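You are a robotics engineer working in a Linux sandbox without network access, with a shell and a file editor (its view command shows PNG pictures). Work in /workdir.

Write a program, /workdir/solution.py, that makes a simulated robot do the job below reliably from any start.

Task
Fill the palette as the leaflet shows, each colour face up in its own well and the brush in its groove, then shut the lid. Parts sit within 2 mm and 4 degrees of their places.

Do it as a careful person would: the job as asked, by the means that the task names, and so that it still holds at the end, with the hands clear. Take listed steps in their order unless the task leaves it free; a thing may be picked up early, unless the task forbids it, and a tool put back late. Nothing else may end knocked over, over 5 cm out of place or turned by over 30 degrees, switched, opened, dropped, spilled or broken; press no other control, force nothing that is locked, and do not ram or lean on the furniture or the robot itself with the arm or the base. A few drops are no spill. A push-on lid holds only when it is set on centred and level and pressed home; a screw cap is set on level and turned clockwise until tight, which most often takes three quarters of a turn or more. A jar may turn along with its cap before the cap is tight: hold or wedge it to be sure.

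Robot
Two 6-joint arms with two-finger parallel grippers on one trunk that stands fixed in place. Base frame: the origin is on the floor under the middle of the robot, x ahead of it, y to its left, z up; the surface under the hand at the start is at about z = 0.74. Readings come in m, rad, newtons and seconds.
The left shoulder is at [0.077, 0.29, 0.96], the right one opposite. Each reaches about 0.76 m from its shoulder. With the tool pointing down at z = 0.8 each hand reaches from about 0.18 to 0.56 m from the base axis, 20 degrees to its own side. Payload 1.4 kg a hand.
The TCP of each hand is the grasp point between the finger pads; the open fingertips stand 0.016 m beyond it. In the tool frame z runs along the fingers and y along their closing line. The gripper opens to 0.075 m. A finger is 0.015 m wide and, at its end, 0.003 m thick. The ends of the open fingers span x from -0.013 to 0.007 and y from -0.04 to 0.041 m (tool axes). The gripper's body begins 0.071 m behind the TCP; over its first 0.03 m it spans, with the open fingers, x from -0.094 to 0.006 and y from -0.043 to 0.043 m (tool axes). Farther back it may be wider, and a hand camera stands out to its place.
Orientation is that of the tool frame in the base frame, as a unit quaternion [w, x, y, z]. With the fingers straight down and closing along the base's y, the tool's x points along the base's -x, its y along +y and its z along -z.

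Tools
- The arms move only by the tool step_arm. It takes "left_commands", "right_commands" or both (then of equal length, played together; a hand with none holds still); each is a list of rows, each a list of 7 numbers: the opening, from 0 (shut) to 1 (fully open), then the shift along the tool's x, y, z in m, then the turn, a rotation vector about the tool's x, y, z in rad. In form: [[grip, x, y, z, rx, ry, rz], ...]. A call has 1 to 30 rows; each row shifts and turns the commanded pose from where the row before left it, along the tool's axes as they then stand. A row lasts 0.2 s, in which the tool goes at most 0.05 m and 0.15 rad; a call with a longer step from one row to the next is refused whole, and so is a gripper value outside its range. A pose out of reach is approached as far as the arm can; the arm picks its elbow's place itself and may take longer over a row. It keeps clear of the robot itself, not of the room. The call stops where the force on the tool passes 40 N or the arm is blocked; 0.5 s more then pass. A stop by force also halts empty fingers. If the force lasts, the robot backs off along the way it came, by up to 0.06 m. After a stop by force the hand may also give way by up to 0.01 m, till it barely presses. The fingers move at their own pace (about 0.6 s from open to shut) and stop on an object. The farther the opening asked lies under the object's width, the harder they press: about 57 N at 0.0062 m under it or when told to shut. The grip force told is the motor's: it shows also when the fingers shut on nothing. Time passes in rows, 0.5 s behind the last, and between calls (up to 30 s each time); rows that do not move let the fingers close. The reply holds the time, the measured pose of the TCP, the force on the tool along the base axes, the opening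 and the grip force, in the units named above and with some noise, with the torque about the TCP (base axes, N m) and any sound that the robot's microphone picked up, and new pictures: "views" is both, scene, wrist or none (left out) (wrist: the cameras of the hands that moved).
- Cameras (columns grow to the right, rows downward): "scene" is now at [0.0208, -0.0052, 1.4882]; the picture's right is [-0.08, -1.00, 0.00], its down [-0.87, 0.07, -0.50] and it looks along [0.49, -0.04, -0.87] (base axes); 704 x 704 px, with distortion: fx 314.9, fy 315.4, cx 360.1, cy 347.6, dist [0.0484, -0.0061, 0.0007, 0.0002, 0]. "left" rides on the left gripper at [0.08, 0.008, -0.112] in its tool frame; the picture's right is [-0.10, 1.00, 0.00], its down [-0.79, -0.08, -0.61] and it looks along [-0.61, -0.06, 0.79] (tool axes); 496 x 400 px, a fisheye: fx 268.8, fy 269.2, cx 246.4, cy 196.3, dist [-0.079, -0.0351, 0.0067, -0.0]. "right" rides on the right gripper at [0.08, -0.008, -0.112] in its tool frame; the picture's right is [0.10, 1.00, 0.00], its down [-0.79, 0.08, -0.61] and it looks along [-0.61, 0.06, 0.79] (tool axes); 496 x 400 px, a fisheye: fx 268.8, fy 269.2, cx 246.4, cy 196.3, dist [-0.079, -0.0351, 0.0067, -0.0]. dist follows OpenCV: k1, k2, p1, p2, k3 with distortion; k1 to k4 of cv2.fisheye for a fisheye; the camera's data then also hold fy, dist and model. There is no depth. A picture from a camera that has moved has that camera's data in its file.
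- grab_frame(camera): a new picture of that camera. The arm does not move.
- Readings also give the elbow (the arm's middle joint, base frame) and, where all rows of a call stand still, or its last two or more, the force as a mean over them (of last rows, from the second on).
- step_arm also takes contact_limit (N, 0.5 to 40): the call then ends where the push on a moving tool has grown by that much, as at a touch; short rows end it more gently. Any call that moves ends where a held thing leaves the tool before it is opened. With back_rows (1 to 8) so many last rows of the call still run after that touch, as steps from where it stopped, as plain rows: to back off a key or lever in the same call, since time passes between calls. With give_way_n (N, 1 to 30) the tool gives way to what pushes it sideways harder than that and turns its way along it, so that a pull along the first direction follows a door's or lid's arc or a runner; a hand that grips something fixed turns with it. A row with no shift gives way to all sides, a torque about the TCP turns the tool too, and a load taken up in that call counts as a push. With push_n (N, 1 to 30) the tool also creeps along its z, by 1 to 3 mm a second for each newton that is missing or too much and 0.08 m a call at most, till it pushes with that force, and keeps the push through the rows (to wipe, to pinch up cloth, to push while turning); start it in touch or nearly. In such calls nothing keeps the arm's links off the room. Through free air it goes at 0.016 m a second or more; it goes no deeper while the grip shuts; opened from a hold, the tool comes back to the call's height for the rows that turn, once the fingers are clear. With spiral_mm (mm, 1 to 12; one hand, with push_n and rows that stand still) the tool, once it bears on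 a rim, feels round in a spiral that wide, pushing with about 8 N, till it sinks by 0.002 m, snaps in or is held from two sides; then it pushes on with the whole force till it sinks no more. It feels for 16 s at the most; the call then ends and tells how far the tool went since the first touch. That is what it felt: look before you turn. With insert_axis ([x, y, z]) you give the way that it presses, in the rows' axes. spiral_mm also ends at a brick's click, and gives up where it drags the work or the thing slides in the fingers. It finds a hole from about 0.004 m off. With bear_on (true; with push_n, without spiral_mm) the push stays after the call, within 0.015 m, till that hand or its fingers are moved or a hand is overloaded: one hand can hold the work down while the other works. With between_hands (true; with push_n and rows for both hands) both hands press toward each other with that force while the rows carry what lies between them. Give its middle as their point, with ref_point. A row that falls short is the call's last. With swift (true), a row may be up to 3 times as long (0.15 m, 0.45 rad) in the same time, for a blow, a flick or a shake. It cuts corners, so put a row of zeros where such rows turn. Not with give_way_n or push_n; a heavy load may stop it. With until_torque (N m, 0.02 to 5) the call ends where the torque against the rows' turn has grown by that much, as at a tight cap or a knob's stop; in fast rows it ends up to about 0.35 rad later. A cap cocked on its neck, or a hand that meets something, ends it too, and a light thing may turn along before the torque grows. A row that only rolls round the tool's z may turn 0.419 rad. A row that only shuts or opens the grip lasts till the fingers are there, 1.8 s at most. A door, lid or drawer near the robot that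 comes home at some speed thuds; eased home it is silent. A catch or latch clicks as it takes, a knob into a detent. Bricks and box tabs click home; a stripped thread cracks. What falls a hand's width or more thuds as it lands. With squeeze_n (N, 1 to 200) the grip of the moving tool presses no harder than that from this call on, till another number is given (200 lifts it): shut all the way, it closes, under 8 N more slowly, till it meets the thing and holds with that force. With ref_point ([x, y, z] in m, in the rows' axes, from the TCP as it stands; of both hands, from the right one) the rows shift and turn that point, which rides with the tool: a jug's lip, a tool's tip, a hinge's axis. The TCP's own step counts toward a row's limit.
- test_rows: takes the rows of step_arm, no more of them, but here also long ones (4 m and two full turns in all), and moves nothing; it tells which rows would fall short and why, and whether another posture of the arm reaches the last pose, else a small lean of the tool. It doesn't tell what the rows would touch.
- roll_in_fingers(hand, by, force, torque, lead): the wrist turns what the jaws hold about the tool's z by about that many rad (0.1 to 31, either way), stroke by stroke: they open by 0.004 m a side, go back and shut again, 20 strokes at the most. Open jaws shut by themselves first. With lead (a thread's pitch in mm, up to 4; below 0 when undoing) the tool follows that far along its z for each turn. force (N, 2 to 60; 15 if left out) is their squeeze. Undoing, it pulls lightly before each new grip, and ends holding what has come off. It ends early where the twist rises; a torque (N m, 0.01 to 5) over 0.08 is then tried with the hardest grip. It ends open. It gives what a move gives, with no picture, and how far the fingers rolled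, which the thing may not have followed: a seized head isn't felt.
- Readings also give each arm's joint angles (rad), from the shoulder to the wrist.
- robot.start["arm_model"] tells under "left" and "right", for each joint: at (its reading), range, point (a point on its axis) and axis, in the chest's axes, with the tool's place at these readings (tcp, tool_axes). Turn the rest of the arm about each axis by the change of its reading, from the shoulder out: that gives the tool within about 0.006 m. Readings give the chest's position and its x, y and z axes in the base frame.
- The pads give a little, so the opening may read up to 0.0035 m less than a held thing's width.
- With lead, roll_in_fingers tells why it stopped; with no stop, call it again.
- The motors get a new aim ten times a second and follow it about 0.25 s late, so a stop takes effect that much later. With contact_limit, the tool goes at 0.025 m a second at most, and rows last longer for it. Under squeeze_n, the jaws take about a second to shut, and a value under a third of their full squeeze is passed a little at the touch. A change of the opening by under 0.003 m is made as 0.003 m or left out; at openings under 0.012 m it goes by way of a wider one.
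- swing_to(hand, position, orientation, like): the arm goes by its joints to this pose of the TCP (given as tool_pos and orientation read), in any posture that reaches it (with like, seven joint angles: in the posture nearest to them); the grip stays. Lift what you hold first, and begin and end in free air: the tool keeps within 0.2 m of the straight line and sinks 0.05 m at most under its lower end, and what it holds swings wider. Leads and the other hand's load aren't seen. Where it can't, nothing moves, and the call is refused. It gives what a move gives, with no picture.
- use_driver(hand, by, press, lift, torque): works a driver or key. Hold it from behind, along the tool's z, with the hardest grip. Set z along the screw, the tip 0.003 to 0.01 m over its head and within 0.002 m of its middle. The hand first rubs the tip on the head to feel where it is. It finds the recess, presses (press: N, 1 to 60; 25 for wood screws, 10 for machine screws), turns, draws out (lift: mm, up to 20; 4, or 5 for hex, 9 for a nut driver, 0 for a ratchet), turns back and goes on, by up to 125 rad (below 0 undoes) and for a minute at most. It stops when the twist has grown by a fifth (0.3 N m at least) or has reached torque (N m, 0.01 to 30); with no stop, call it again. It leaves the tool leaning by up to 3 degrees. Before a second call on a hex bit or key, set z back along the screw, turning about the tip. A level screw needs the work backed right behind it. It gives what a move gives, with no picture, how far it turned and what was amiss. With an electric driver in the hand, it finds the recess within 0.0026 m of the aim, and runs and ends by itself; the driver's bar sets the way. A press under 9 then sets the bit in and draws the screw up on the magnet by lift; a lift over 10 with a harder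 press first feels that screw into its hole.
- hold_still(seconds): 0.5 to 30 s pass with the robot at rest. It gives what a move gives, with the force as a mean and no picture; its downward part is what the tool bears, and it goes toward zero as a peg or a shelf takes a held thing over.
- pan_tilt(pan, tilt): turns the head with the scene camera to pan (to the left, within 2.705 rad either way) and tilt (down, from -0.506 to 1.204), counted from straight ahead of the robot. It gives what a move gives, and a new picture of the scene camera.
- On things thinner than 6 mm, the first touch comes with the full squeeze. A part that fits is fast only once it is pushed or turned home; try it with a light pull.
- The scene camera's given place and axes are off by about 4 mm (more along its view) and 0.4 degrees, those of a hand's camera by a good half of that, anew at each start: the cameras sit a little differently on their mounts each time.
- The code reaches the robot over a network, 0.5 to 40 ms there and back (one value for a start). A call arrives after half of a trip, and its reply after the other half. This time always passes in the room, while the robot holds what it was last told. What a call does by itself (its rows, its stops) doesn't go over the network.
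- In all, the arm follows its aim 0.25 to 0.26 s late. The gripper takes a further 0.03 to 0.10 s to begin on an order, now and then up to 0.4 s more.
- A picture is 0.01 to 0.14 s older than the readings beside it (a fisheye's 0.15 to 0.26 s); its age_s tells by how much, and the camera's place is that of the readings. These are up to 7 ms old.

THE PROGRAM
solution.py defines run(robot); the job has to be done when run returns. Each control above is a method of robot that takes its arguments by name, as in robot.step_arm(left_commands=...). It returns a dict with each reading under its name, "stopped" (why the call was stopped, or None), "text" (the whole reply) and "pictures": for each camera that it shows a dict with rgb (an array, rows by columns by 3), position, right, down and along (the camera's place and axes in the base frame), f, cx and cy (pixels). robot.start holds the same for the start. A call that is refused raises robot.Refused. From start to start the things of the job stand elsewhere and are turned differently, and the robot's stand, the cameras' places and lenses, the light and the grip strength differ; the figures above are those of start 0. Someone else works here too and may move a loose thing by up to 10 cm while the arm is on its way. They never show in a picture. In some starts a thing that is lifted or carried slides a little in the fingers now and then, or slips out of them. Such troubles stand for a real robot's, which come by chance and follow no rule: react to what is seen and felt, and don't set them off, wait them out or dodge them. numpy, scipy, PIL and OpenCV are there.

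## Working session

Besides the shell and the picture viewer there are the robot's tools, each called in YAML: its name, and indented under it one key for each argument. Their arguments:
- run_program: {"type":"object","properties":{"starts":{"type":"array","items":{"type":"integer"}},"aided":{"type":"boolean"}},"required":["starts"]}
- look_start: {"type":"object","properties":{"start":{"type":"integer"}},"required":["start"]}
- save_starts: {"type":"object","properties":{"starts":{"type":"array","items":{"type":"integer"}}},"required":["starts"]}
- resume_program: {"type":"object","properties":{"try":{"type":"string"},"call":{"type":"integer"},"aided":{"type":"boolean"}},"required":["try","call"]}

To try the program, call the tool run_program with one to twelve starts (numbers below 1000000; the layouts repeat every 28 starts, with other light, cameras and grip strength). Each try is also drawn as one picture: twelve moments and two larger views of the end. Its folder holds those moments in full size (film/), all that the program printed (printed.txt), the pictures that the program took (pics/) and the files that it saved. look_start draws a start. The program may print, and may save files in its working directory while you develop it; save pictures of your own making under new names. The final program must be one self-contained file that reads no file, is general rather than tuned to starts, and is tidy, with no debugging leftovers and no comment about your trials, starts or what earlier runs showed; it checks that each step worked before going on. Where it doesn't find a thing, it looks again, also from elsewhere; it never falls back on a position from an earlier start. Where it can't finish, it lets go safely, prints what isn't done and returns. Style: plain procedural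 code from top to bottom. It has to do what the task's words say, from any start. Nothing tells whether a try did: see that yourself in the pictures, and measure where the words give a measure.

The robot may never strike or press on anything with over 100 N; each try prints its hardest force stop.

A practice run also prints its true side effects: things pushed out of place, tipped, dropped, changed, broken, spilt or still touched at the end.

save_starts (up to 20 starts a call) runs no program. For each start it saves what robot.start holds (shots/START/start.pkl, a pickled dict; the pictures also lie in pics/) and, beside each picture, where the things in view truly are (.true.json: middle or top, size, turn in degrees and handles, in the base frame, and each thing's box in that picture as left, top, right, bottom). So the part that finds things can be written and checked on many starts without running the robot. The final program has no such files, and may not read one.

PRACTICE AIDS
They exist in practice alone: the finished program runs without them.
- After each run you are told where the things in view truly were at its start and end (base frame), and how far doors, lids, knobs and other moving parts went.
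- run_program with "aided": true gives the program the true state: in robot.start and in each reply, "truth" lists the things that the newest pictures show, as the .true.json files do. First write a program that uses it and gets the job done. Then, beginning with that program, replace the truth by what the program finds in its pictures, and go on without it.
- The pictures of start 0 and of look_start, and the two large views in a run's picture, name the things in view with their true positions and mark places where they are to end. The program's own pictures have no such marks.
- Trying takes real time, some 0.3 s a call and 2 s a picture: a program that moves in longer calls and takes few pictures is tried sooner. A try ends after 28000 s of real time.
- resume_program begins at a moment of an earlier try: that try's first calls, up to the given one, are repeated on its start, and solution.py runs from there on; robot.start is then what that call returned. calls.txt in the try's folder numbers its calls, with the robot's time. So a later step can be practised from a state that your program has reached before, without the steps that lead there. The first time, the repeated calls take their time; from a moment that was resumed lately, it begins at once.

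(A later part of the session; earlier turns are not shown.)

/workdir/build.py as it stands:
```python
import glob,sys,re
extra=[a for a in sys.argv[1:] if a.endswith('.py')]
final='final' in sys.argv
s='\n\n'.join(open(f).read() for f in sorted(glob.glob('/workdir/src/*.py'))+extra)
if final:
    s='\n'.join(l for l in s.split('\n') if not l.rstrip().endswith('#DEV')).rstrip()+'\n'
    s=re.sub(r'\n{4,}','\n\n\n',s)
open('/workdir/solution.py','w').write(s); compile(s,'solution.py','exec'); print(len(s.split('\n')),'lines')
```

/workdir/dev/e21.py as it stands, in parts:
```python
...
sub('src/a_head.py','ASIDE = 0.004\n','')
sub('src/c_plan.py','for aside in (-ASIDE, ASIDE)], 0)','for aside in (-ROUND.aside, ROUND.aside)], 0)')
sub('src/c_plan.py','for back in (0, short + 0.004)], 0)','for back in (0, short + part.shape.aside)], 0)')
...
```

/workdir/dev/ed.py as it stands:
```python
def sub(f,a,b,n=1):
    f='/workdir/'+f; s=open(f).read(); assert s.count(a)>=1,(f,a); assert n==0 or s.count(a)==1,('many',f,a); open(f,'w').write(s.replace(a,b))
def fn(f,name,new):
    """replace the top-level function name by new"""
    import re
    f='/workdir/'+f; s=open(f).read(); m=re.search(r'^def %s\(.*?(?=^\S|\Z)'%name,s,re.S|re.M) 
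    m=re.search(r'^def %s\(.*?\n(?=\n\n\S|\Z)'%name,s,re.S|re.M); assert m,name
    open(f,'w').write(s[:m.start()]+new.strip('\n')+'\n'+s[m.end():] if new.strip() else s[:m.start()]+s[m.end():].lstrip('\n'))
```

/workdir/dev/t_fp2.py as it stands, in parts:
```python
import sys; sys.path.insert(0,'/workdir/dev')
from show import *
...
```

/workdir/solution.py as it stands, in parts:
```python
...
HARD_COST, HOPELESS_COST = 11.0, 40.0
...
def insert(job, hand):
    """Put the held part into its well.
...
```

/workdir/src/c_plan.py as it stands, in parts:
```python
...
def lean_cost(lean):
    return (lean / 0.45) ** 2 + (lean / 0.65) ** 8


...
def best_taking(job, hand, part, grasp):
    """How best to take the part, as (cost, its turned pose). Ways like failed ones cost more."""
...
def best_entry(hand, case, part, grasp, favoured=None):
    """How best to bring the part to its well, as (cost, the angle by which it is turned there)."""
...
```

```bash
cd /workdir; a=$(grep -n "^def fit_mount" solution.py | cut -d: -f1); b=$(grep -n "^# -* looking" solution.py | cut -d: -f1); sed -n "$((a+8)),${b}p" solution.py | head -c 29000
```

```text
# ---------------------------------------------------------------- reach and room
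# An aim is (x, y, z, yaw, lean, roll) of the fingertips. Yaw is the way from the hand's
# camera to the fingers, lean tips the fingers that way, roll tips them sideways.

def aim_poses(aims):
    aims = np.atleast_2d(aims)
    poses = np.tile(np.eye(4), (len(aims), 1, 1))
    poses[:, :3, :3] = Rotation.from_euler("ZYX", aims[:, 3:] * [1, -1, 1]).as_matrix() @ POINTING_DOWN
    poses[:, :3, 3] = aims[:, :3] - poses[:, :3, :3] @ TIP
    return poses


def aim_of(hand, pose):
    yaw, lean, roll = Rotation.from_matrix(pose[:3, :3] @ POINTING_DOWN).as_euler("ZYX")
    tip = carry(pose, TIP)
    return unwound(hand, np.r_[tip, yaw, -lean, roll])


def unwound(hand, aims):
    """The same aims with their yaw counted from the way in which the arm reaches out."""
    aims = np.array(aims, float)
    outward = np.arctan2(aims[..., 1] - hand.shoulder[1], aims[..., 0] - hand.shoulder[0])
    aims[..., 3] = outward + wrap(aims[..., 3] - outward)
    return aims


def spare_reach(hand, poses):
    """How far each pose lies within the arm's limits, in m; a radian counts as 0.1 m."""
    axes = poses[:, :3, :3]
    wrist = poses[:, :3, 3] + axes @ WRIST - hand.shoulder
    outward = unit(wrist * [1, 1, 0])
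    sideways = np.einsum("ni,nij->nj", np.cross(UP, outward), axes)
    pitch = np.arctan2((outward * axes[:, :, 2]).sum(1), -axes[:, 2, 2])
    radial = np.hypot(wrist[:, 0], wrist[:, 1]) - SHOULDER_OFFSET - WRIST_LINK * np.sin(pitch)
    height = wrist[:, 2] + WRIST_LINK * np.cos(pitch)
    span = np.hypot(radial, height)
    bend = np.arccos(np.clip((span ** 2 + FOREARM ** 2 - UPPER_ARM ** 2) / (2 * span * FOREARM), -1, 1))
    wrist_bend = np.arctan2(height, radial) - bend - pitch + np.pi / 2
    wrist_turn = abs(np.arctan2(sideways[:, 0], sideways[:, 1]))
    corners = np.vstack([box_points([0.097], [-0.024, 0.024], [-0.095, -0.13]),
                         box_points([-0.094, 0.008], [-0.046, 0.046], [-0.101])])
    x, _, z = (axes @ corners.T + poses[:, :3, 3:]).transpose(1, 0, 2)
    off_trunk = 2 * np.maximum(x - TRUNK_FRONT, z - TRUNK_TOP).min(1)
    return np.min([UPPER_ARM + FOREARM - span, span - 0.14, 0.1 * (WRIST_BEND_LIMIT - wrist_bend),
                   0.1 * (WRIST_TURN_LIMIT - wrist_turn), off_trunk], 0)


def hull_points(opening):
    """Points all over the gripper, its camera and the wrist, in the tool frame."""
    fingers = [finger_points(opening, side, np.arange(0, 0.081, 0.016)) for side in (-1, 1)]
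    body = box_points(np.linspace(-0.094, 0.008, 6), np.linspace(-0.046, 0.046, 5), [-0.068, -0.085, -0.101])
    camera = box_points([0.062, 0.097], [-0.024, 0, 0.024], [-0.095, -0.13])
    stalk = box_points([0.0, 0.02, 0.04], [-0.012, 0.012], [-0.11, -0.14])
    motor = np.vstack([outline(ROUND, (0.033, 0.033), 0.025)[0] + [WRIST[0], 0, z]
                       for z in np.arange(-0.12, -0.23, -0.025)])
    return np.vstack([*fingers, body, camera, stalk, motor])


def lid_frame(angle):
    """The lid in the case's frame: x along the hinge, y away from it, z out of its inner face."""
    return frame((0, HINGE_Y, 0), turn([np.pi - angle, 0, 0]))


def lid_room(case, poses, points):
    """For each pose of the tool, the gap between these points of it and the lid."""
    middle = case.pose @ lid_frame(case.lid) @ frame((0, LID_LENGTH / 2, -LID_THICKNESS / 2))
    relative = (inverse(middle) @ poses).astype(np.float32)
    inside = relative[:, :3, :3] @ np.float32(points.T) + relative[:, :3, 3:]
    half = np.float32([CASE_HALF[0], LID_LENGTH / 2, LID_THICKNESS / 2])[:, None]
    return np.sqrt(np.square(np.maximum(abs(inside) - half, 0)).sum(1).min(1))


def lean_cost(lean):
    return (lean / 0.45) ** 2 + (lean / 0.65) ** 8


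def awkwardness(hand, case, poses, opening, lid_doubt=0.0):
    """A cost for working in each pose; infinite out of reach or too near the lid."""
    spare = np.minimum(spare_reach(hand, poses), spare_reach(hand, shifted(poses, 0.02 * UP)))
    room = lid_room(case, poses, hull_points(opening))
    lean = np.arccos(np.clip(-poses[:, 2, 2], -1, 1))
    cost = lean_cost(lean) + (np.maximum(0.036 - spare, 0) / 0.012) ** 2
    cost += (np.maximum(0.035 + lid_doubt - room, 0) / 0.013) ** 2 + (np.maximum(0.011 + lid_doubt - room, 0) / 0.003) ** 2
    # Leaning brings the camera low, so it should then hang toward the robot, over bare table.
    cost += np.maximum(lean - 0.4, 0) * 8 * poses[:, 1, 0] ** 2
    return np.where((spare > 0.002) & (room > 0.001) & (lean < MOST_LEAN), cost, np.inf)


def grasp_of(shape, grip_turn, lean):
    """A way to hold a part: the tool's pose in the part's frame, and the part's width between the jaws."""
    return SimpleNamespace(tool=aim_poses([0, 0, -shape.bite, grip_turn, lean, 0])[0],
                           turn=grip_turn, lean=lean, width=2 * shape.half[0 if grip_turn else 1])


def between_jaws(grasp, tool):
    """The nearest pose of the tool in the held part's frame that the shut jaws allow."""
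    forward, left, _ = turn(UP * grasp.turn).T
    tip = carry(tool, TIP)
    return aim_poses([*(tip - left * (left @ tip)), grasp.turn, np.arctan2(forward @ tool[:3, 2], -tool[2, 2]), 0])[0]


def best_taking(job, hand, part, grasp):
    """How best to take the part, as (cost, its turned pose). Ways like failed ones cost more."""
    turned = np.array([part.pose @ flat_frame(0, 0, 0, angle) for angle in part.shape.turns])
    tools = turned @ grasp.tool
    costs = awkwardness(hand, job.case, tools, grasp.width + 0.012, lid_doubt=0.0 if part.loose else 0.007)
    costs += 30 * clutter(job.scene, part, tools, grasp.width)
    sight = np.linspace(hand.mount[:3, 3], TIP, 20)
    costs += 400 * np.maximum(0.02 - lid_room(job.case, shifted(tools, 0.02 * UP), sight), 0)
    for failed in part.failed:
        apart = Rotation.from_matrix(failed[:3, :3].T @ tools[:, :3, :3]).magnitude()
        costs += (1.5 + 0.4 * costs) * np.exp(-(apart / 0.35) ** 2)
    return costs.min(), turned[costs.argmin()]


def laid_on_rim(part, angle, offset=(0, 0, 0)):
    """The part's pose in the case's frame when it lies level with its well's rim."""
    return shifted(flat_frame(*part.well, part.shape.height, angle), offset)


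def best_entry(hand, case, part, grasp, favoured=None):
    """How best to bring the part to its well, as (cost, the angle by which it is turned there)."""
    angles = part.shape.turns
    tools = np.array([case.pose @ laid_on_rim(part, angle) @ grasp.tool for angle in angles])
    costs = np.mean([awkwardness(hand, case, tools @ frame((0, aside, 0)), grasp.width + 0.005)
                     for aside in (-ROUND.aside, ROUND.aside)], 0)
    best = np.argmin(costs - (angles == favoured))
    return costs[best], angles[best]


def plan_push(hand, case, part, way, short):
    """How the shut fingertips push a part that is so short of its well along way.

    Gives the cost, and the pose in the case's frame at which they would touch the seated part.
    """
    askew, leans, rolls = box_points(np.radians(np.arange(0, 360, 15)), np.radians(np.arange(0, 46, 5)), [0]).T
    poses = aim_poses(np.c_[np.zeros((len(askew), 3)), np.arctan2(way[1], way[0]) + askew, leans, rolls])
    ends = box_points(np.linspace(TIP_BACK, TIP_FRONT, 8), [-0.0025, 0.0025], TIP[2] - np.array([0, 0.002, 0.004]))
    for pose in poses:
        points = carry(pose, ends)
        points = points[points[:, 2] < points[:, 2].min() + 0.005]
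        leading = points[points @ way > (points @ way).max() - 0.001].mean(0)
        pose[:3, 3] += np.r_[part.well - way[:2] * part.shape.half - leading[:2], PUSH_HEIGHT - points[:, 2].min()]
    costs = np.mean([awkwardness(hand, case, case.pose @ shifted(poses, -back * way), 0)
                     for back in (0, short + part.shape.aside)], 0)
    # A finger's flat side pushes best, its edge less well and its corner worst.
    costs += np.cos(askew) ** 2 + 1.5 * np.sin(2 * askew) ** 2
    return costs.min(), poses[costs.argmin()]


def hardest_step(job, beside, shift):
    """With the case so shifted, the highest cost of a well that is left, the lid or taking a part beside it."""
    case = SimpleNamespace(pose=shifted(job.case.pose, shift), lid=job.case.lid)
    then = SimpleNamespace(**{**vars(job), "case": case})
    wells = [min(best_entry(hand, case, part, grasp)[0] + lean_cost(grasp.lean) for hand, grasp in ways_to_hold(job, part))
             for part in job.parts if not part.placed]
    takings = [min(2 * HOPELESS_COST, *(best_taking(then, hand, part, grasp)[0] for hand, grasp in ways_to_hold(job, part)))
               for part in beside]
    lid = min((cost for cost, *_ in lid_pushes(job, case, LID_BEARINGS[:1])), default=np.inf)
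    return max([*wells, *takings, 1.6 * lid])


def choose_pull(job, beside):
    """The shift of the case that best eases a hard step, or None; a second one only if it must be."""
    def cost_of(pull):
        gaps = [off_case(job.case, part.pose[:3, 3] - pull) for part in beside]
        return hardest_step(job, beside, pull) + 80 * abs(pull[1]) + 200 * max(0.05 - min(gaps, default=1), 0)

    now = hardest_step(job, beside, np.zeros(3))
    if now < (HOPELESS_COST if job.pulled else HARD_COST):
        return None
    costs = [cost_of(pull) for pull in CASE_PULLS]
    return CASE_PULLS[np.argmin(costs)] if min(costs) <= now - 2 else None


def plan_case_pull(job, hand, pull):
    """Where to pinch a wall beside an empty well, as (cost, pose in the case's frame)."""
    wells = np.array([part.well for part in job.parts if part.shape is ROUND and not part.placed])
    walls = [(np.array([x, -0.0535]), np.array([0, 1]), 1.0) for x in (-0.05, 0, 0.05)]
    walls += [((a + b) / 2, b - a, 0.0) for a in wells for b in wells if 0 < np.linalg.norm(b - a) < 0.045]
    poses = aim_poses([[*middle, -0.003, np.arctan2(across[1], across[0]) + yaw, lean, 0] for middle, across, _ in walls
                       for yaw in (-np.pi / 2, np.pi / 2) for lean in np.radians([0, 10, 20, 30])])
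    costs = np.repeat([cost for *_, cost in walls], 8)
    for shift in (np.zeros(3), pull):
        case = SimpleNamespace(pose=shifted(job.case.pose, shift), lid=job.case.lid)
        costs = costs + awkwardness(hand, case, case.pose @ poses, WALL_OPENING)
    costs += (poses[:, :3, 3] @ job.case.pose[:3, :3].T @ np.cross(UP, unit(pull)) / 0.04) ** 2
    return costs.min(), poses[costs.argmin()]


def plan_front_view(hand, part):
    """Where the tool's camera sees the brush aslant from the case's front, as (cost, pose)."""
    seat = hand.case.pose @ seat_of(part)
    aims = np.array([[*carry(seat, place), yaw_of(seat) + yaw, lean, 0]
                     for place in box_points(np.arange(-0.09, 0.1, 0.03), np.arange(-0.13, 0, 0.03), [0.04])
                     for yaw in np.radians(np.arange(0, 181, 15)) for lean in np.radians([0, 12, 24, 36])])
    poses = aim_poses(aims)
    eyes = carry(inverse(seat), (poses @ hand.mount)[:, :3, 3])
    costs = awkwardness(hand, hand.case, poses, hand.opening) + (np.linalg.norm(eyes, axis=1) / 0.1) ** 2
    costs += ((np.arctan2(-eyes[:, 1], eyes[:, 2]) - 0.87) / 0.1) ** 2
    wanted = carry(seat, box_points(np.linspace(-0.06, 0.06, 7), [-0.012, 0.008, 0.04], [0]))
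    on_tool = (wanted - poses[:, None, :3, 3]) @ poses[:, :3, :3]
    pixels = project(hand.view, carry(hand.view.tool, on_tool.reshape(-1, 3)))
    costs += 30 * (1 - sample(hand.view.free, pixels.reshape(len(poses), -1, 2)).mean(1))
    return costs.min(), poses[costs.argmin()]


def ways_to_hold(job, part):
    """All pairs of hand and grasp."""
    return [(hand, grasp_of(part.shape, grip_turn, lean)) for hand in job.hands
            for grip_turn in part.shape.grip_turns for lean in np.radians(np.arange(-5, 46, 5))]


def entering_costs(part, ways):
    return np.array([best_entry(hand, hand.case, part, grasp)[0] for hand, grasp in ways])


def plan_transfer(job, part):
    """Choose hand and grasp, as (hand, grasp, whether the part is first set down again)."""
    ways = ways_to_hold(job, part)
    entering = entering_costs(part, ways)
    taking = np.array([best_taking(job, hand, part, grasp)[0] for hand, grasp in ways])
    afresh = np.min(entering + [lean_cost(grasp.lean) for _, grasp in ways])
    stop_over = taking.min() + STOP_OVER_COST * (1 + 2 * part.set_downs) + afresh < np.min(taking + entering)
    costs = taking if stop_over else taking + entering
    return (*ways[costs.argmin()], stop_over) if np.isfinite(costs.min()) else None


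def plan_set_down(job, hand):
    """The tool's pose for leaving the held part where it can then be taken in the best way."""
    part = hand.held
    ways = ways_to_hold(job, part)
    taker, grasp = ways[np.argmin(entering_costs(part, ways) + [lean_cost(grasp.lean) for _, grasp in ways])]
    spots, spot_costs = free_spots(job.scene, job.case, part)
    turned = np.array([flat_frame(*spot, TABLE_Z + part.shape.height, angle)
                       for spot in spots for angle in ROUND.turns])
    leaving = awkwardness(hand, job.case, turned @ hand.grasp.tool, hand.grasp.width + 0.005)
    taking = awkwardness(taker, job.case, turned @ grasp.tool, grasp.width + 0.012).reshape(len(spots), -1)
    taking = np.min([np.roll(taking, round(angle / ROUND.turns[1]), 1) for angle in part.shape.turns], 0)
    costs = leaving + (np.minimum(taking, 50) + spot_costs[:, None]).ravel()
    return turned[costs.argmin()] @ hand.grasp.tool


def stand_off(hand, case, pose, opening, rise):
    """A pose so far above this one, and aside if the lid or the arm's reach calls for it."""
    steps = np.arange(-0.04, 0.041, 0.01)
    shifts = box_points(steps, steps, [rise])
    poses = np.array([shifted(pose, shift) for shift in shifts])
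    lack = np.maximum(0.034 - lid_room(case, poses, hull_points(opening)), 0)
    lack += 2 * np.maximum(0.014 - spare_reach(hand, poses), 0)
    return poses[np.argmin(lack + 0.2 * np.linalg.norm(shifts[:, :2], axis=1))]


def aims_between(start, goal, pace):
    count = int(np.linalg.norm((goal - start) * AIM_SCALE) / pace) + 1
    return np.linspace(start, goal, count + 1)[1:]


def find_route(hand, case, start, goal, points):
    """Aims that lead from start to goal within reach and clear of the lid, or None.

    A held part is carried low where that can be done, lest it fall far.
    """
    def margins(aims):
        poses = aim_poses(aims)
        return np.c_[lid_room(case, poses, points), spare_reach(hand, poses)]

    def passable(a, b):
        aims = aims_between(a, b, 0.012)
        wanted = np.array([0.035, 0.012])
        for end, margin in zip((start, goal), at_ends):
            away = np.linalg.norm((aims - end) * AIM_SCALE, axis=1)[:, None]
            wanted = np.minimum(wanted, margin - 0.003 + away * [0.15, 0.03])
        return (margins(aims) >= wanted).all()

    at_ends = margins([start, goal])
    ways = box_points([-0.09, -0.04, 0, 0.04], [-0.08, -0.04, 0, 0.04, 0.08], [0])
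    vias = [end + np.r_[way, 0, 0, 0] for end in (start, goal) for way in ways]
    for x, y, share in box_points([0.21, 0.27, 0.35], np.linspace(-0.36, 0.36, 9), [0, 0.5, 1]):
        vias.append(np.r_[x, y, (start + share * (goal - start))[2:]])
    vias = np.vstack([vias, np.array(vias) * [1, 1, 0, 1, 1, 1] + [0, 0, OVER_THE_LID, 0, 0, 0]])
    nodes = np.vstack([start, goal, vias[(margins(vias) > [0.03, 0.008]).all(1)]])
    lengths = np.linalg.norm((nodes[:, None] - nodes) * AIM_SCALE, axis=2) + 0.02
    if hand.held:
        lengths += 0.5 * (np.maximum.outer(nodes[:, 2], nodes[:, 2]) >= OVER_THE_LID)
    passed = set()
    while True:
        toward_goal = dijkstra(lengths, indices=1, return_predecessors=True)[1]
        if toward_goal[0] < 0:
            return None
        path = [0]
        while path[-1] != 1:
            path.append(toward_goal[path[-1]])
        for leg in zip(path, path[1:]):
            if leg not in passed and not passable(*nodes[list(leg)]):
                lengths[leg] = lengths[leg[::-1]] = np.inf
                break
            passed.add(leg)
        else:
            return nodes[path]


def plan_lid_push(hand, case, along, depth):
    """Aims by which the shut fingers lead the lid down from behind, as (cost, aims).

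    They bear on it so far along the hinge, and so deep within its free edge.
    """
    points = np.vstack([hull_points(0), *(finger_points(0, side, np.arange(0, 0.08, 0.004)) for side in (-1, 1))])
    gaps, leans, _ = box_points(np.arange(0.002, 0.06, 0.003), np.radians(np.arange(0, 61, 5)), [0]).T
    total, path = 0.0, []
    for angle in np.linspace(case.lid, 0, 13):
        lid = SimpleNamespace(pose=case.pose, lid=angle)
        tips = carry(case.pose @ lid_frame(angle), np.c_[0 * gaps + along, 0 * gaps + LID_LENGTH - depth,
                                                         -LID_THICKNESS - gaps])
        outward = np.arctan2(*(tips - hand.shoulder).T[1::-1])
        aims = np.c_[tips, outward, leans, 0 * leans]
        poses = aim_poses(aims)
        spare = np.minimum(spare_reach(hand, poses), spare_reach(hand, shifted(poses, 0.03 * UP)))
        costs = gaps / 0.03 + leans ** 2 + (np.maximum(0.035 - spare, 0) / 0.015) ** 2
        too_low = (leans > MOST_LEAN) & (tips[:, 2] < TABLE_Z + 0.07)
        costs[(lid_room(lid, poses, points) < 0.0005) | (spare < 0) | too_low] = np.inf
        total += costs.min()
        path.append(aims[costs.argmin()])
    return total, np.array(path)


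def lid_pushes(job, case, depths):
    """The possible ways to lead the lid down, the best first, each as (cost, aims, hand).

    Bearing on it far from its free edge is safer.
    """
    plans = []
    for hand in job.hands:
        for along, depth, _ in box_points([-0.085, -0.045, 0, 0.045, 0.085], depths, [0]):
            cost, aims = plan_lid_push(hand, case, along, depth)
            if np.isfinite(cost):
                plans.append((cost + 10 * abs(along) - 150 * (depth - depths[0]), aims, hand))
    return sorted(plans, key=lambda plan: plan[0])


# ---------------------------------------------------------------- moving

def read_hand(hand, reply):
    w, x, y, z = reply[hand.name + "_orientation"]
    hand.reading = frame(reply[hand.name + "_tool_pos"], Rotation.from_quat([x, y, z, w]).as_matrix())
    hand.opening = reply[hand.name + "_opening"]
    hand.joints = list(reply[hand.name + "_joint angles"])


def new_hand(start, name, side):
    hand = SimpleNamespace(name=name, side=side, white=np.ones(3, np.float32),
                           shoulder=np.add(start["chest position"], [0.06, 0.3 * side, 0]),
                           grip=FULL_OPENING, sag=np.zeros(3), held=None, grasp=None, view=None, case=None, heard="")
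    read_hand(hand, start)
    hand.command = hand.reading
    hand.mount = inverse(hand.reading) @ given_camera(start["pictures"][name])
    return hand


def between(start, goal, pace):
    """Poses from start to goal, no farther apart than pace or than a row may turn."""
    step = inverse(start) @ goal
    spin = Rotation.from_matrix(step[:3, :3]).as_rotvec()
    count = int(max(np.linalg.norm(step[:3, 3]) / pace, np.linalg.norm(spin) / 0.14)) + 1
    return [start @ frame(step[:3, 3] * i / count, turn(spin * i / count)) for i in range(1, count + 1)]


def move(job, hand, poses=(), grip=None, pace=0.03, rest=0, look=False, **options):
    """Lead the tool through these poses; gives the reason if it was stopped on the way."""
    hand.grip = hand.grip if grip is None else min(grip, FULL_OPENING)
    steps = []
    for goal in poses:
        for pose in between(hand.command, goal, pace):
            step = inverse(hand.command) @ pose
            # The robot reads four decimals, so the command is tracked with the same rounding.
            steps.append(np.r_[step[:3, 3], Rotation.from_matrix(step[:3, :3]).as_rotvec()].round(4))
            hand.command = hand.command @ frame(steps[-1][:3], turn(steps[-1][3:]))
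    steps += [np.zeros(6)] * max(rest, 2 * look, not steps)
    rows = [[hand.grip / FULL_OPENING, *step.tolist()] for step in steps]
    stopped = None
    while rows and not stopped:
        batch, rows = rows[:30], rows[30:]
        views = {"views": "wrist"} if look and not rows else {}
        try:
            reply = job.robot.step_arm(**{hand.name + "_commands": batch}, **views, **options)
        except job.robot.Refused:
            reply, stopped = {}, "refused"
            break
        read_hand(hand, reply)
        stopped = reply["stopped"] or ("out of reach" if "out of reach" in reply["text"] else None)
        hand.heard += " ".join(line for line in reply["text"].splitlines() if line.startswith("heard"))
    if stopped:
        hand.command = hand.reading
    if look:
        pictures = reply.get("pictures") or job.robot.grab_frame(camera=hand.name)["pictures"]
        hand.view = hand_view(hand, pictures[hand.name])
    return stopped


def travel(job, hand, case, goal, watch=False, **options):
    """Go to the pose goal round the lid; tells whether the tool got there.

    With watch, the hand looks at the case on the last stretch, and stops if it has been moved.
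    """
    points = hull_points(max(hand.opening, options.get("grip", 0)))
    if hand.held:
        points = np.vstack([points, carry(inverse(hand.grasp.tool), body_points(hand.held.shape))])
    route = find_route(hand, case, aim_of(hand, hand.command), aim_of(hand, goal), points)
    if route is None:
        return False
    pace = 0.022 if hand.held else 0.032
    aims = np.vstack([aims_between(a, b, pace) for a, b in zip(route, route[1:])])
    halts = [len(aims) - rows for rows in (6, 4, 2) if watch and len(aims) > rows + 1]
    *watched, last = np.split(aim_poses(aims), halts)
    for leg in watched:
        if move(job, hand, leg, pace=0.04, **{**options, "look": True}) or case_has_moved(job, hand):
            return False
    stopped = move(job, hand, last, pace=0.04, **options)
    hand.sag = hand.sag + strain_of(hand)
    return not stopped


def settle(job, hand, goal, slack, tries=10, in_air=False):
    """Bring the tool's reading within slack (sideways, up or down) of goal.

    The joints stick and then jump, so the command is nudged until they come to rest well.
    In free air this also shows how far the arm sags. Gives the reason if the arm was stopped.
    """
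    position = hand.command[:3, 3] + 0.7 * (goal[:3, 3] - hand.reading[:3, 3])
    twist = Rotation.from_matrix(goal[:3, :3] @ hand.reading[:3, :3].T).as_rotvec()
    axes = turn(twist * (np.linalg.norm(twist) > 0.012)) @ hand.command[:3, :3]
    position += (hand.command[:3, :3] - axes) @ TIP - (hand.reading[:3, :3] - goal[:3, :3]) @ TIP * 0.7
    strains = []
    for _ in range(tries):
        stopped = move(job, hand, [frame(position, axes)], pace=0.01)
        strains.append(strain_of(hand))
        if stopped or np.linalg.norm(strains[-1]) > 0.02:
            return stopped or "blocked"
        miss = carry(goal, TIP) - carry(hand.reading, TIP)
        if np.hypot(*miss[:2]) < slack[0] and abs(miss[2]) < slack[1]:
            break
        position = position + np.clip(0.6 * miss, -0.003, 0.003)
    if in_air:
        hand.sag = hand.sag + np.mean(strains, 0)
    return None


def strain_of(hand):
    """How far the command lies from where the soft arm has got to, beyond its sag in free air."""
    return hand.command[:3, 3] - hand.reading[:3, 3] - hand.sag


def relax(job, hand, share=0.5):
    """Take some strain out of the joints, so that they do not jump at the next touch."""
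    move(job, hand, [shifted(hand.command, -share * strain_of(hand))])


def touch_down(job, hand, shift, deepest, stalls=1):
    """Shift the tool, then lower it in small steps; tells whether something stopped it lightly."""
    if move(job, hand, [shifted(hand.command, shift)], pace=0.004):
        return False
    stalled = 0
    for _ in range(int(deepest / 0.003)):
        height = carry(hand.reading, TIP)[2]
        if move(job, hand, [shifted(hand.command, -0.003 * UP)], pace=0.002):
            return False
        sunk = height - carry(hand.reading, TIP)[2]
        if sunk > 0.002:
            hand.sag = hand.sag + strain_of(hand) * UP
        stalled = stalled + 1 if sunk < 0.0007 and strain_of(hand)[2] < -0.0035 else 0
        if stalled == stalls or strain_of(hand)[2] < -0.014:
            return True
    return False


def lowest_tip(hand, normal):
    """The point of the fingertips that lies farthest against normal."""
    tips = carry(hand.reading, box_points([0.0, TIP_FRONT], [-hand.opening / 2, hand.opening / 2], [TIP[2]]))
    return tips[np.argmin(tips @ normal)]


def sweep(job, hand, end, way):
    """Move the fingertips just over the case's face along way, up to end or till they are held back.

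    The joints stick and jump, so they go in small steps, and slowly while their height is wrong.
    """
    case = hand.case.pose
    axes, goal = case[:3, :3], carry(end, TIP)
    for _ in range(24):
        off = carry(inverse(case) @ hand.reading, TIP) - goal
        off[2] = carry(inverse(case), lowest_tip(hand, axes[:, 2]))[2] - PUSH_HEIGHT
        pull = strain_of(hand) @ axes
        if off @ way > 0 or (off + pull) @ way > 0.007:
            break
        step = np.clip(pull - 0.7 * off, -0.007, 0.007) - pull
        step += ((0.002 if abs(off[2]) < 0.0018 else 0.0006) - step @ way) * way
        if move(job, hand, [shifted(hand.command, axes @ step)]):
            break
    move(job, hand, [shifted(hand.command, -(0.004 + strain_of(hand) @ axes @ way) * axes @ way)])


def back_off(job, hand, case, **options):
    """Rise from the work to carrying height: first straight up, then where there is most room."""
    move(job, hand, [shifted(hand.command, 0.015 * UP - strain_of(hand))], pace=0.008)
    move(job, hand, [stand_off(hand, case, hand.command, hand.opening, CARRY_HEIGHT - 0.015)], pace=0.008, **options)


def restate_command(job, hand):
    """Give the robot the commanded pose outright: rows are relative, and after a stop it is known only roughly."""
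    x, y, z, w = Rotation.from_matrix(hand.command[:3, :3]).as_quat().tolist()
    try:
        read_hand(hand, job.robot.swing_to(hand=hand.name, position=hand.command[:3, 3].tolist(),
                                           orientation=[w, x, y, z], like=hand.joints))
    except job.robot.Refused:
        move(job, hand)


def park(job, hand):
    """Put the hand high and aside, out of the head camera's way."""
    aim = np.array([0.25, 0.45 * hand.side, 0.93, 0.5 * hand.side, 0, 0])

    def parked():
        return np.linalg.norm((aim - aim_of(hand, hand.command)) * AIM_SCALE) < 0.01

    if parked():
        return
    now = aim_of(hand, hand.command)
    if now[2] > OVER_THE_LID and not job.case:
        move(job, hand, aim_poses(aims_between(now, aim, 0.03)))
    elif job.case and not travel(job, hand, job.case, aim_poses(aim)[0]):
        move(job, hand, [stand_off(hand, job.case, hand.command, hand.opening, 0.01)], pace=0.008)
        travel(job, hand, job.case, aim_poses(aim)[0])
    if parked():
        restate_command(job, hand)


# ---------------------------------------------------------------- looking
```

```bash
cd /workdir; cat > /tmp/e.py <<'EOF'
import sys; sys.path.insert(0,'/workdir/dev')
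from ed import *
sub('src/c_plan.py','''    cost += (np.maximum(0.035 + lid_doubt - room, 0) / 0.013) ** 2 + (np.maximum(0.011 + lid_doubt - room, 0) / 0.003) ** 2
''','''    cost += (np.maximum(0.035 + lid_doubt - room, 0) / 0.013) ** 2
    cost += (np.maximum(0.011 + lid_doubt - room, 0) / 0.003) ** 2
''')
sub('src/c_plan.py','''    wells = [min(best_entry(hand, case, part, grasp)[0] + lean_cost(grasp.lean) for hand, grasp in ways_to_hold(job, part))
             for part in job.parts if not part.placed]
    takings = [min(2 * HOPELESS_COST, *(best_taking(then, hand, part, grasp)[0] for hand, grasp in ways_to_hold(job, part)))
               for part in beside]
''','''    wells = [min(best_entry(hand, case, part, grasp)[0] + lean_cost(grasp.lean)
                 for hand, grasp in ways_to_hold(job, part)) for part in job.parts if not part.placed]
    takings = [min(2 * HOPELESS_COST, *(best_taking(then, hand, part, grasp)[0]
                                        for hand, grasp in ways_to_hold(job, part))) for part in beside]
''')
EOF
python /tmp/e.py; python build.py final; awk 'length>120' solution.py; python - <<'EOF'
import ast,re,builtins,symtable
s=open('/workdir/solution.py').read(); t=ast.parse(s)
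top=[]
for n in t.body:
    if isinstance(n,ast.FunctionDef): top.append(n.name)
    elif isinstance(n,ast.Assign): top+=[x.id for a in n.targets for x in ast.walk(a) if isinstance(x,ast.Name)]
    elif isinstance(n,(ast.Import,ast.ImportFrom)): top+=[a.asname or a.name for a in n.names]
loads={x.id for x in ast.walk(t) if isinstance(x,ast.Name) and isinstance(x.ctx,ast.Load)}
print('unused top',[n for n in top if n not in loads])
def walk(tb):
    for sy in tb.get_symbols():
        if sy.is_global() and sy.is_referenced() and sy.get_name() not in top and not hasattr(builtins,sy.get_name()): print('undefined',tb.get_name(),sy.get_name())
    for c in tb.get_children(): walk(c)
walk(symtable.symtable(s,'s','exec'))
for f in ast.walk(t):
    if isinstance(f,ast.FunctionDef):
        st={x.id for x in ast.walk(f) if isinstance(x,ast.Name) and isinstance(x.ctx,ast.Store)}|{a.arg for a in f.args.args}
        ld={x.id for x in ast.walk(f) if isinstance(x,ast.Name) and isinstance(x.ctx,ast.Load)}
        if st-ld-{'_'}: print('unused local',f.name,st-ld-{'_'})
at=[x.attr for x in ast.walk(t) if isinstance(x,ast.Attribute) and isinstance(x.ctx,ast.Store)]
al={x.attr for x in ast.walk(t) if isinstance(x,ast.Attribute) and isinstance(x.ctx,ast.Load)}
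print('unread attrs',set(at)-al)
EOF
cp solution.py old/final_046.py; cp -r src old/src_046
```

```text
1872 lines
unused top ['run']
undefined top angle
unread attrs set()
```

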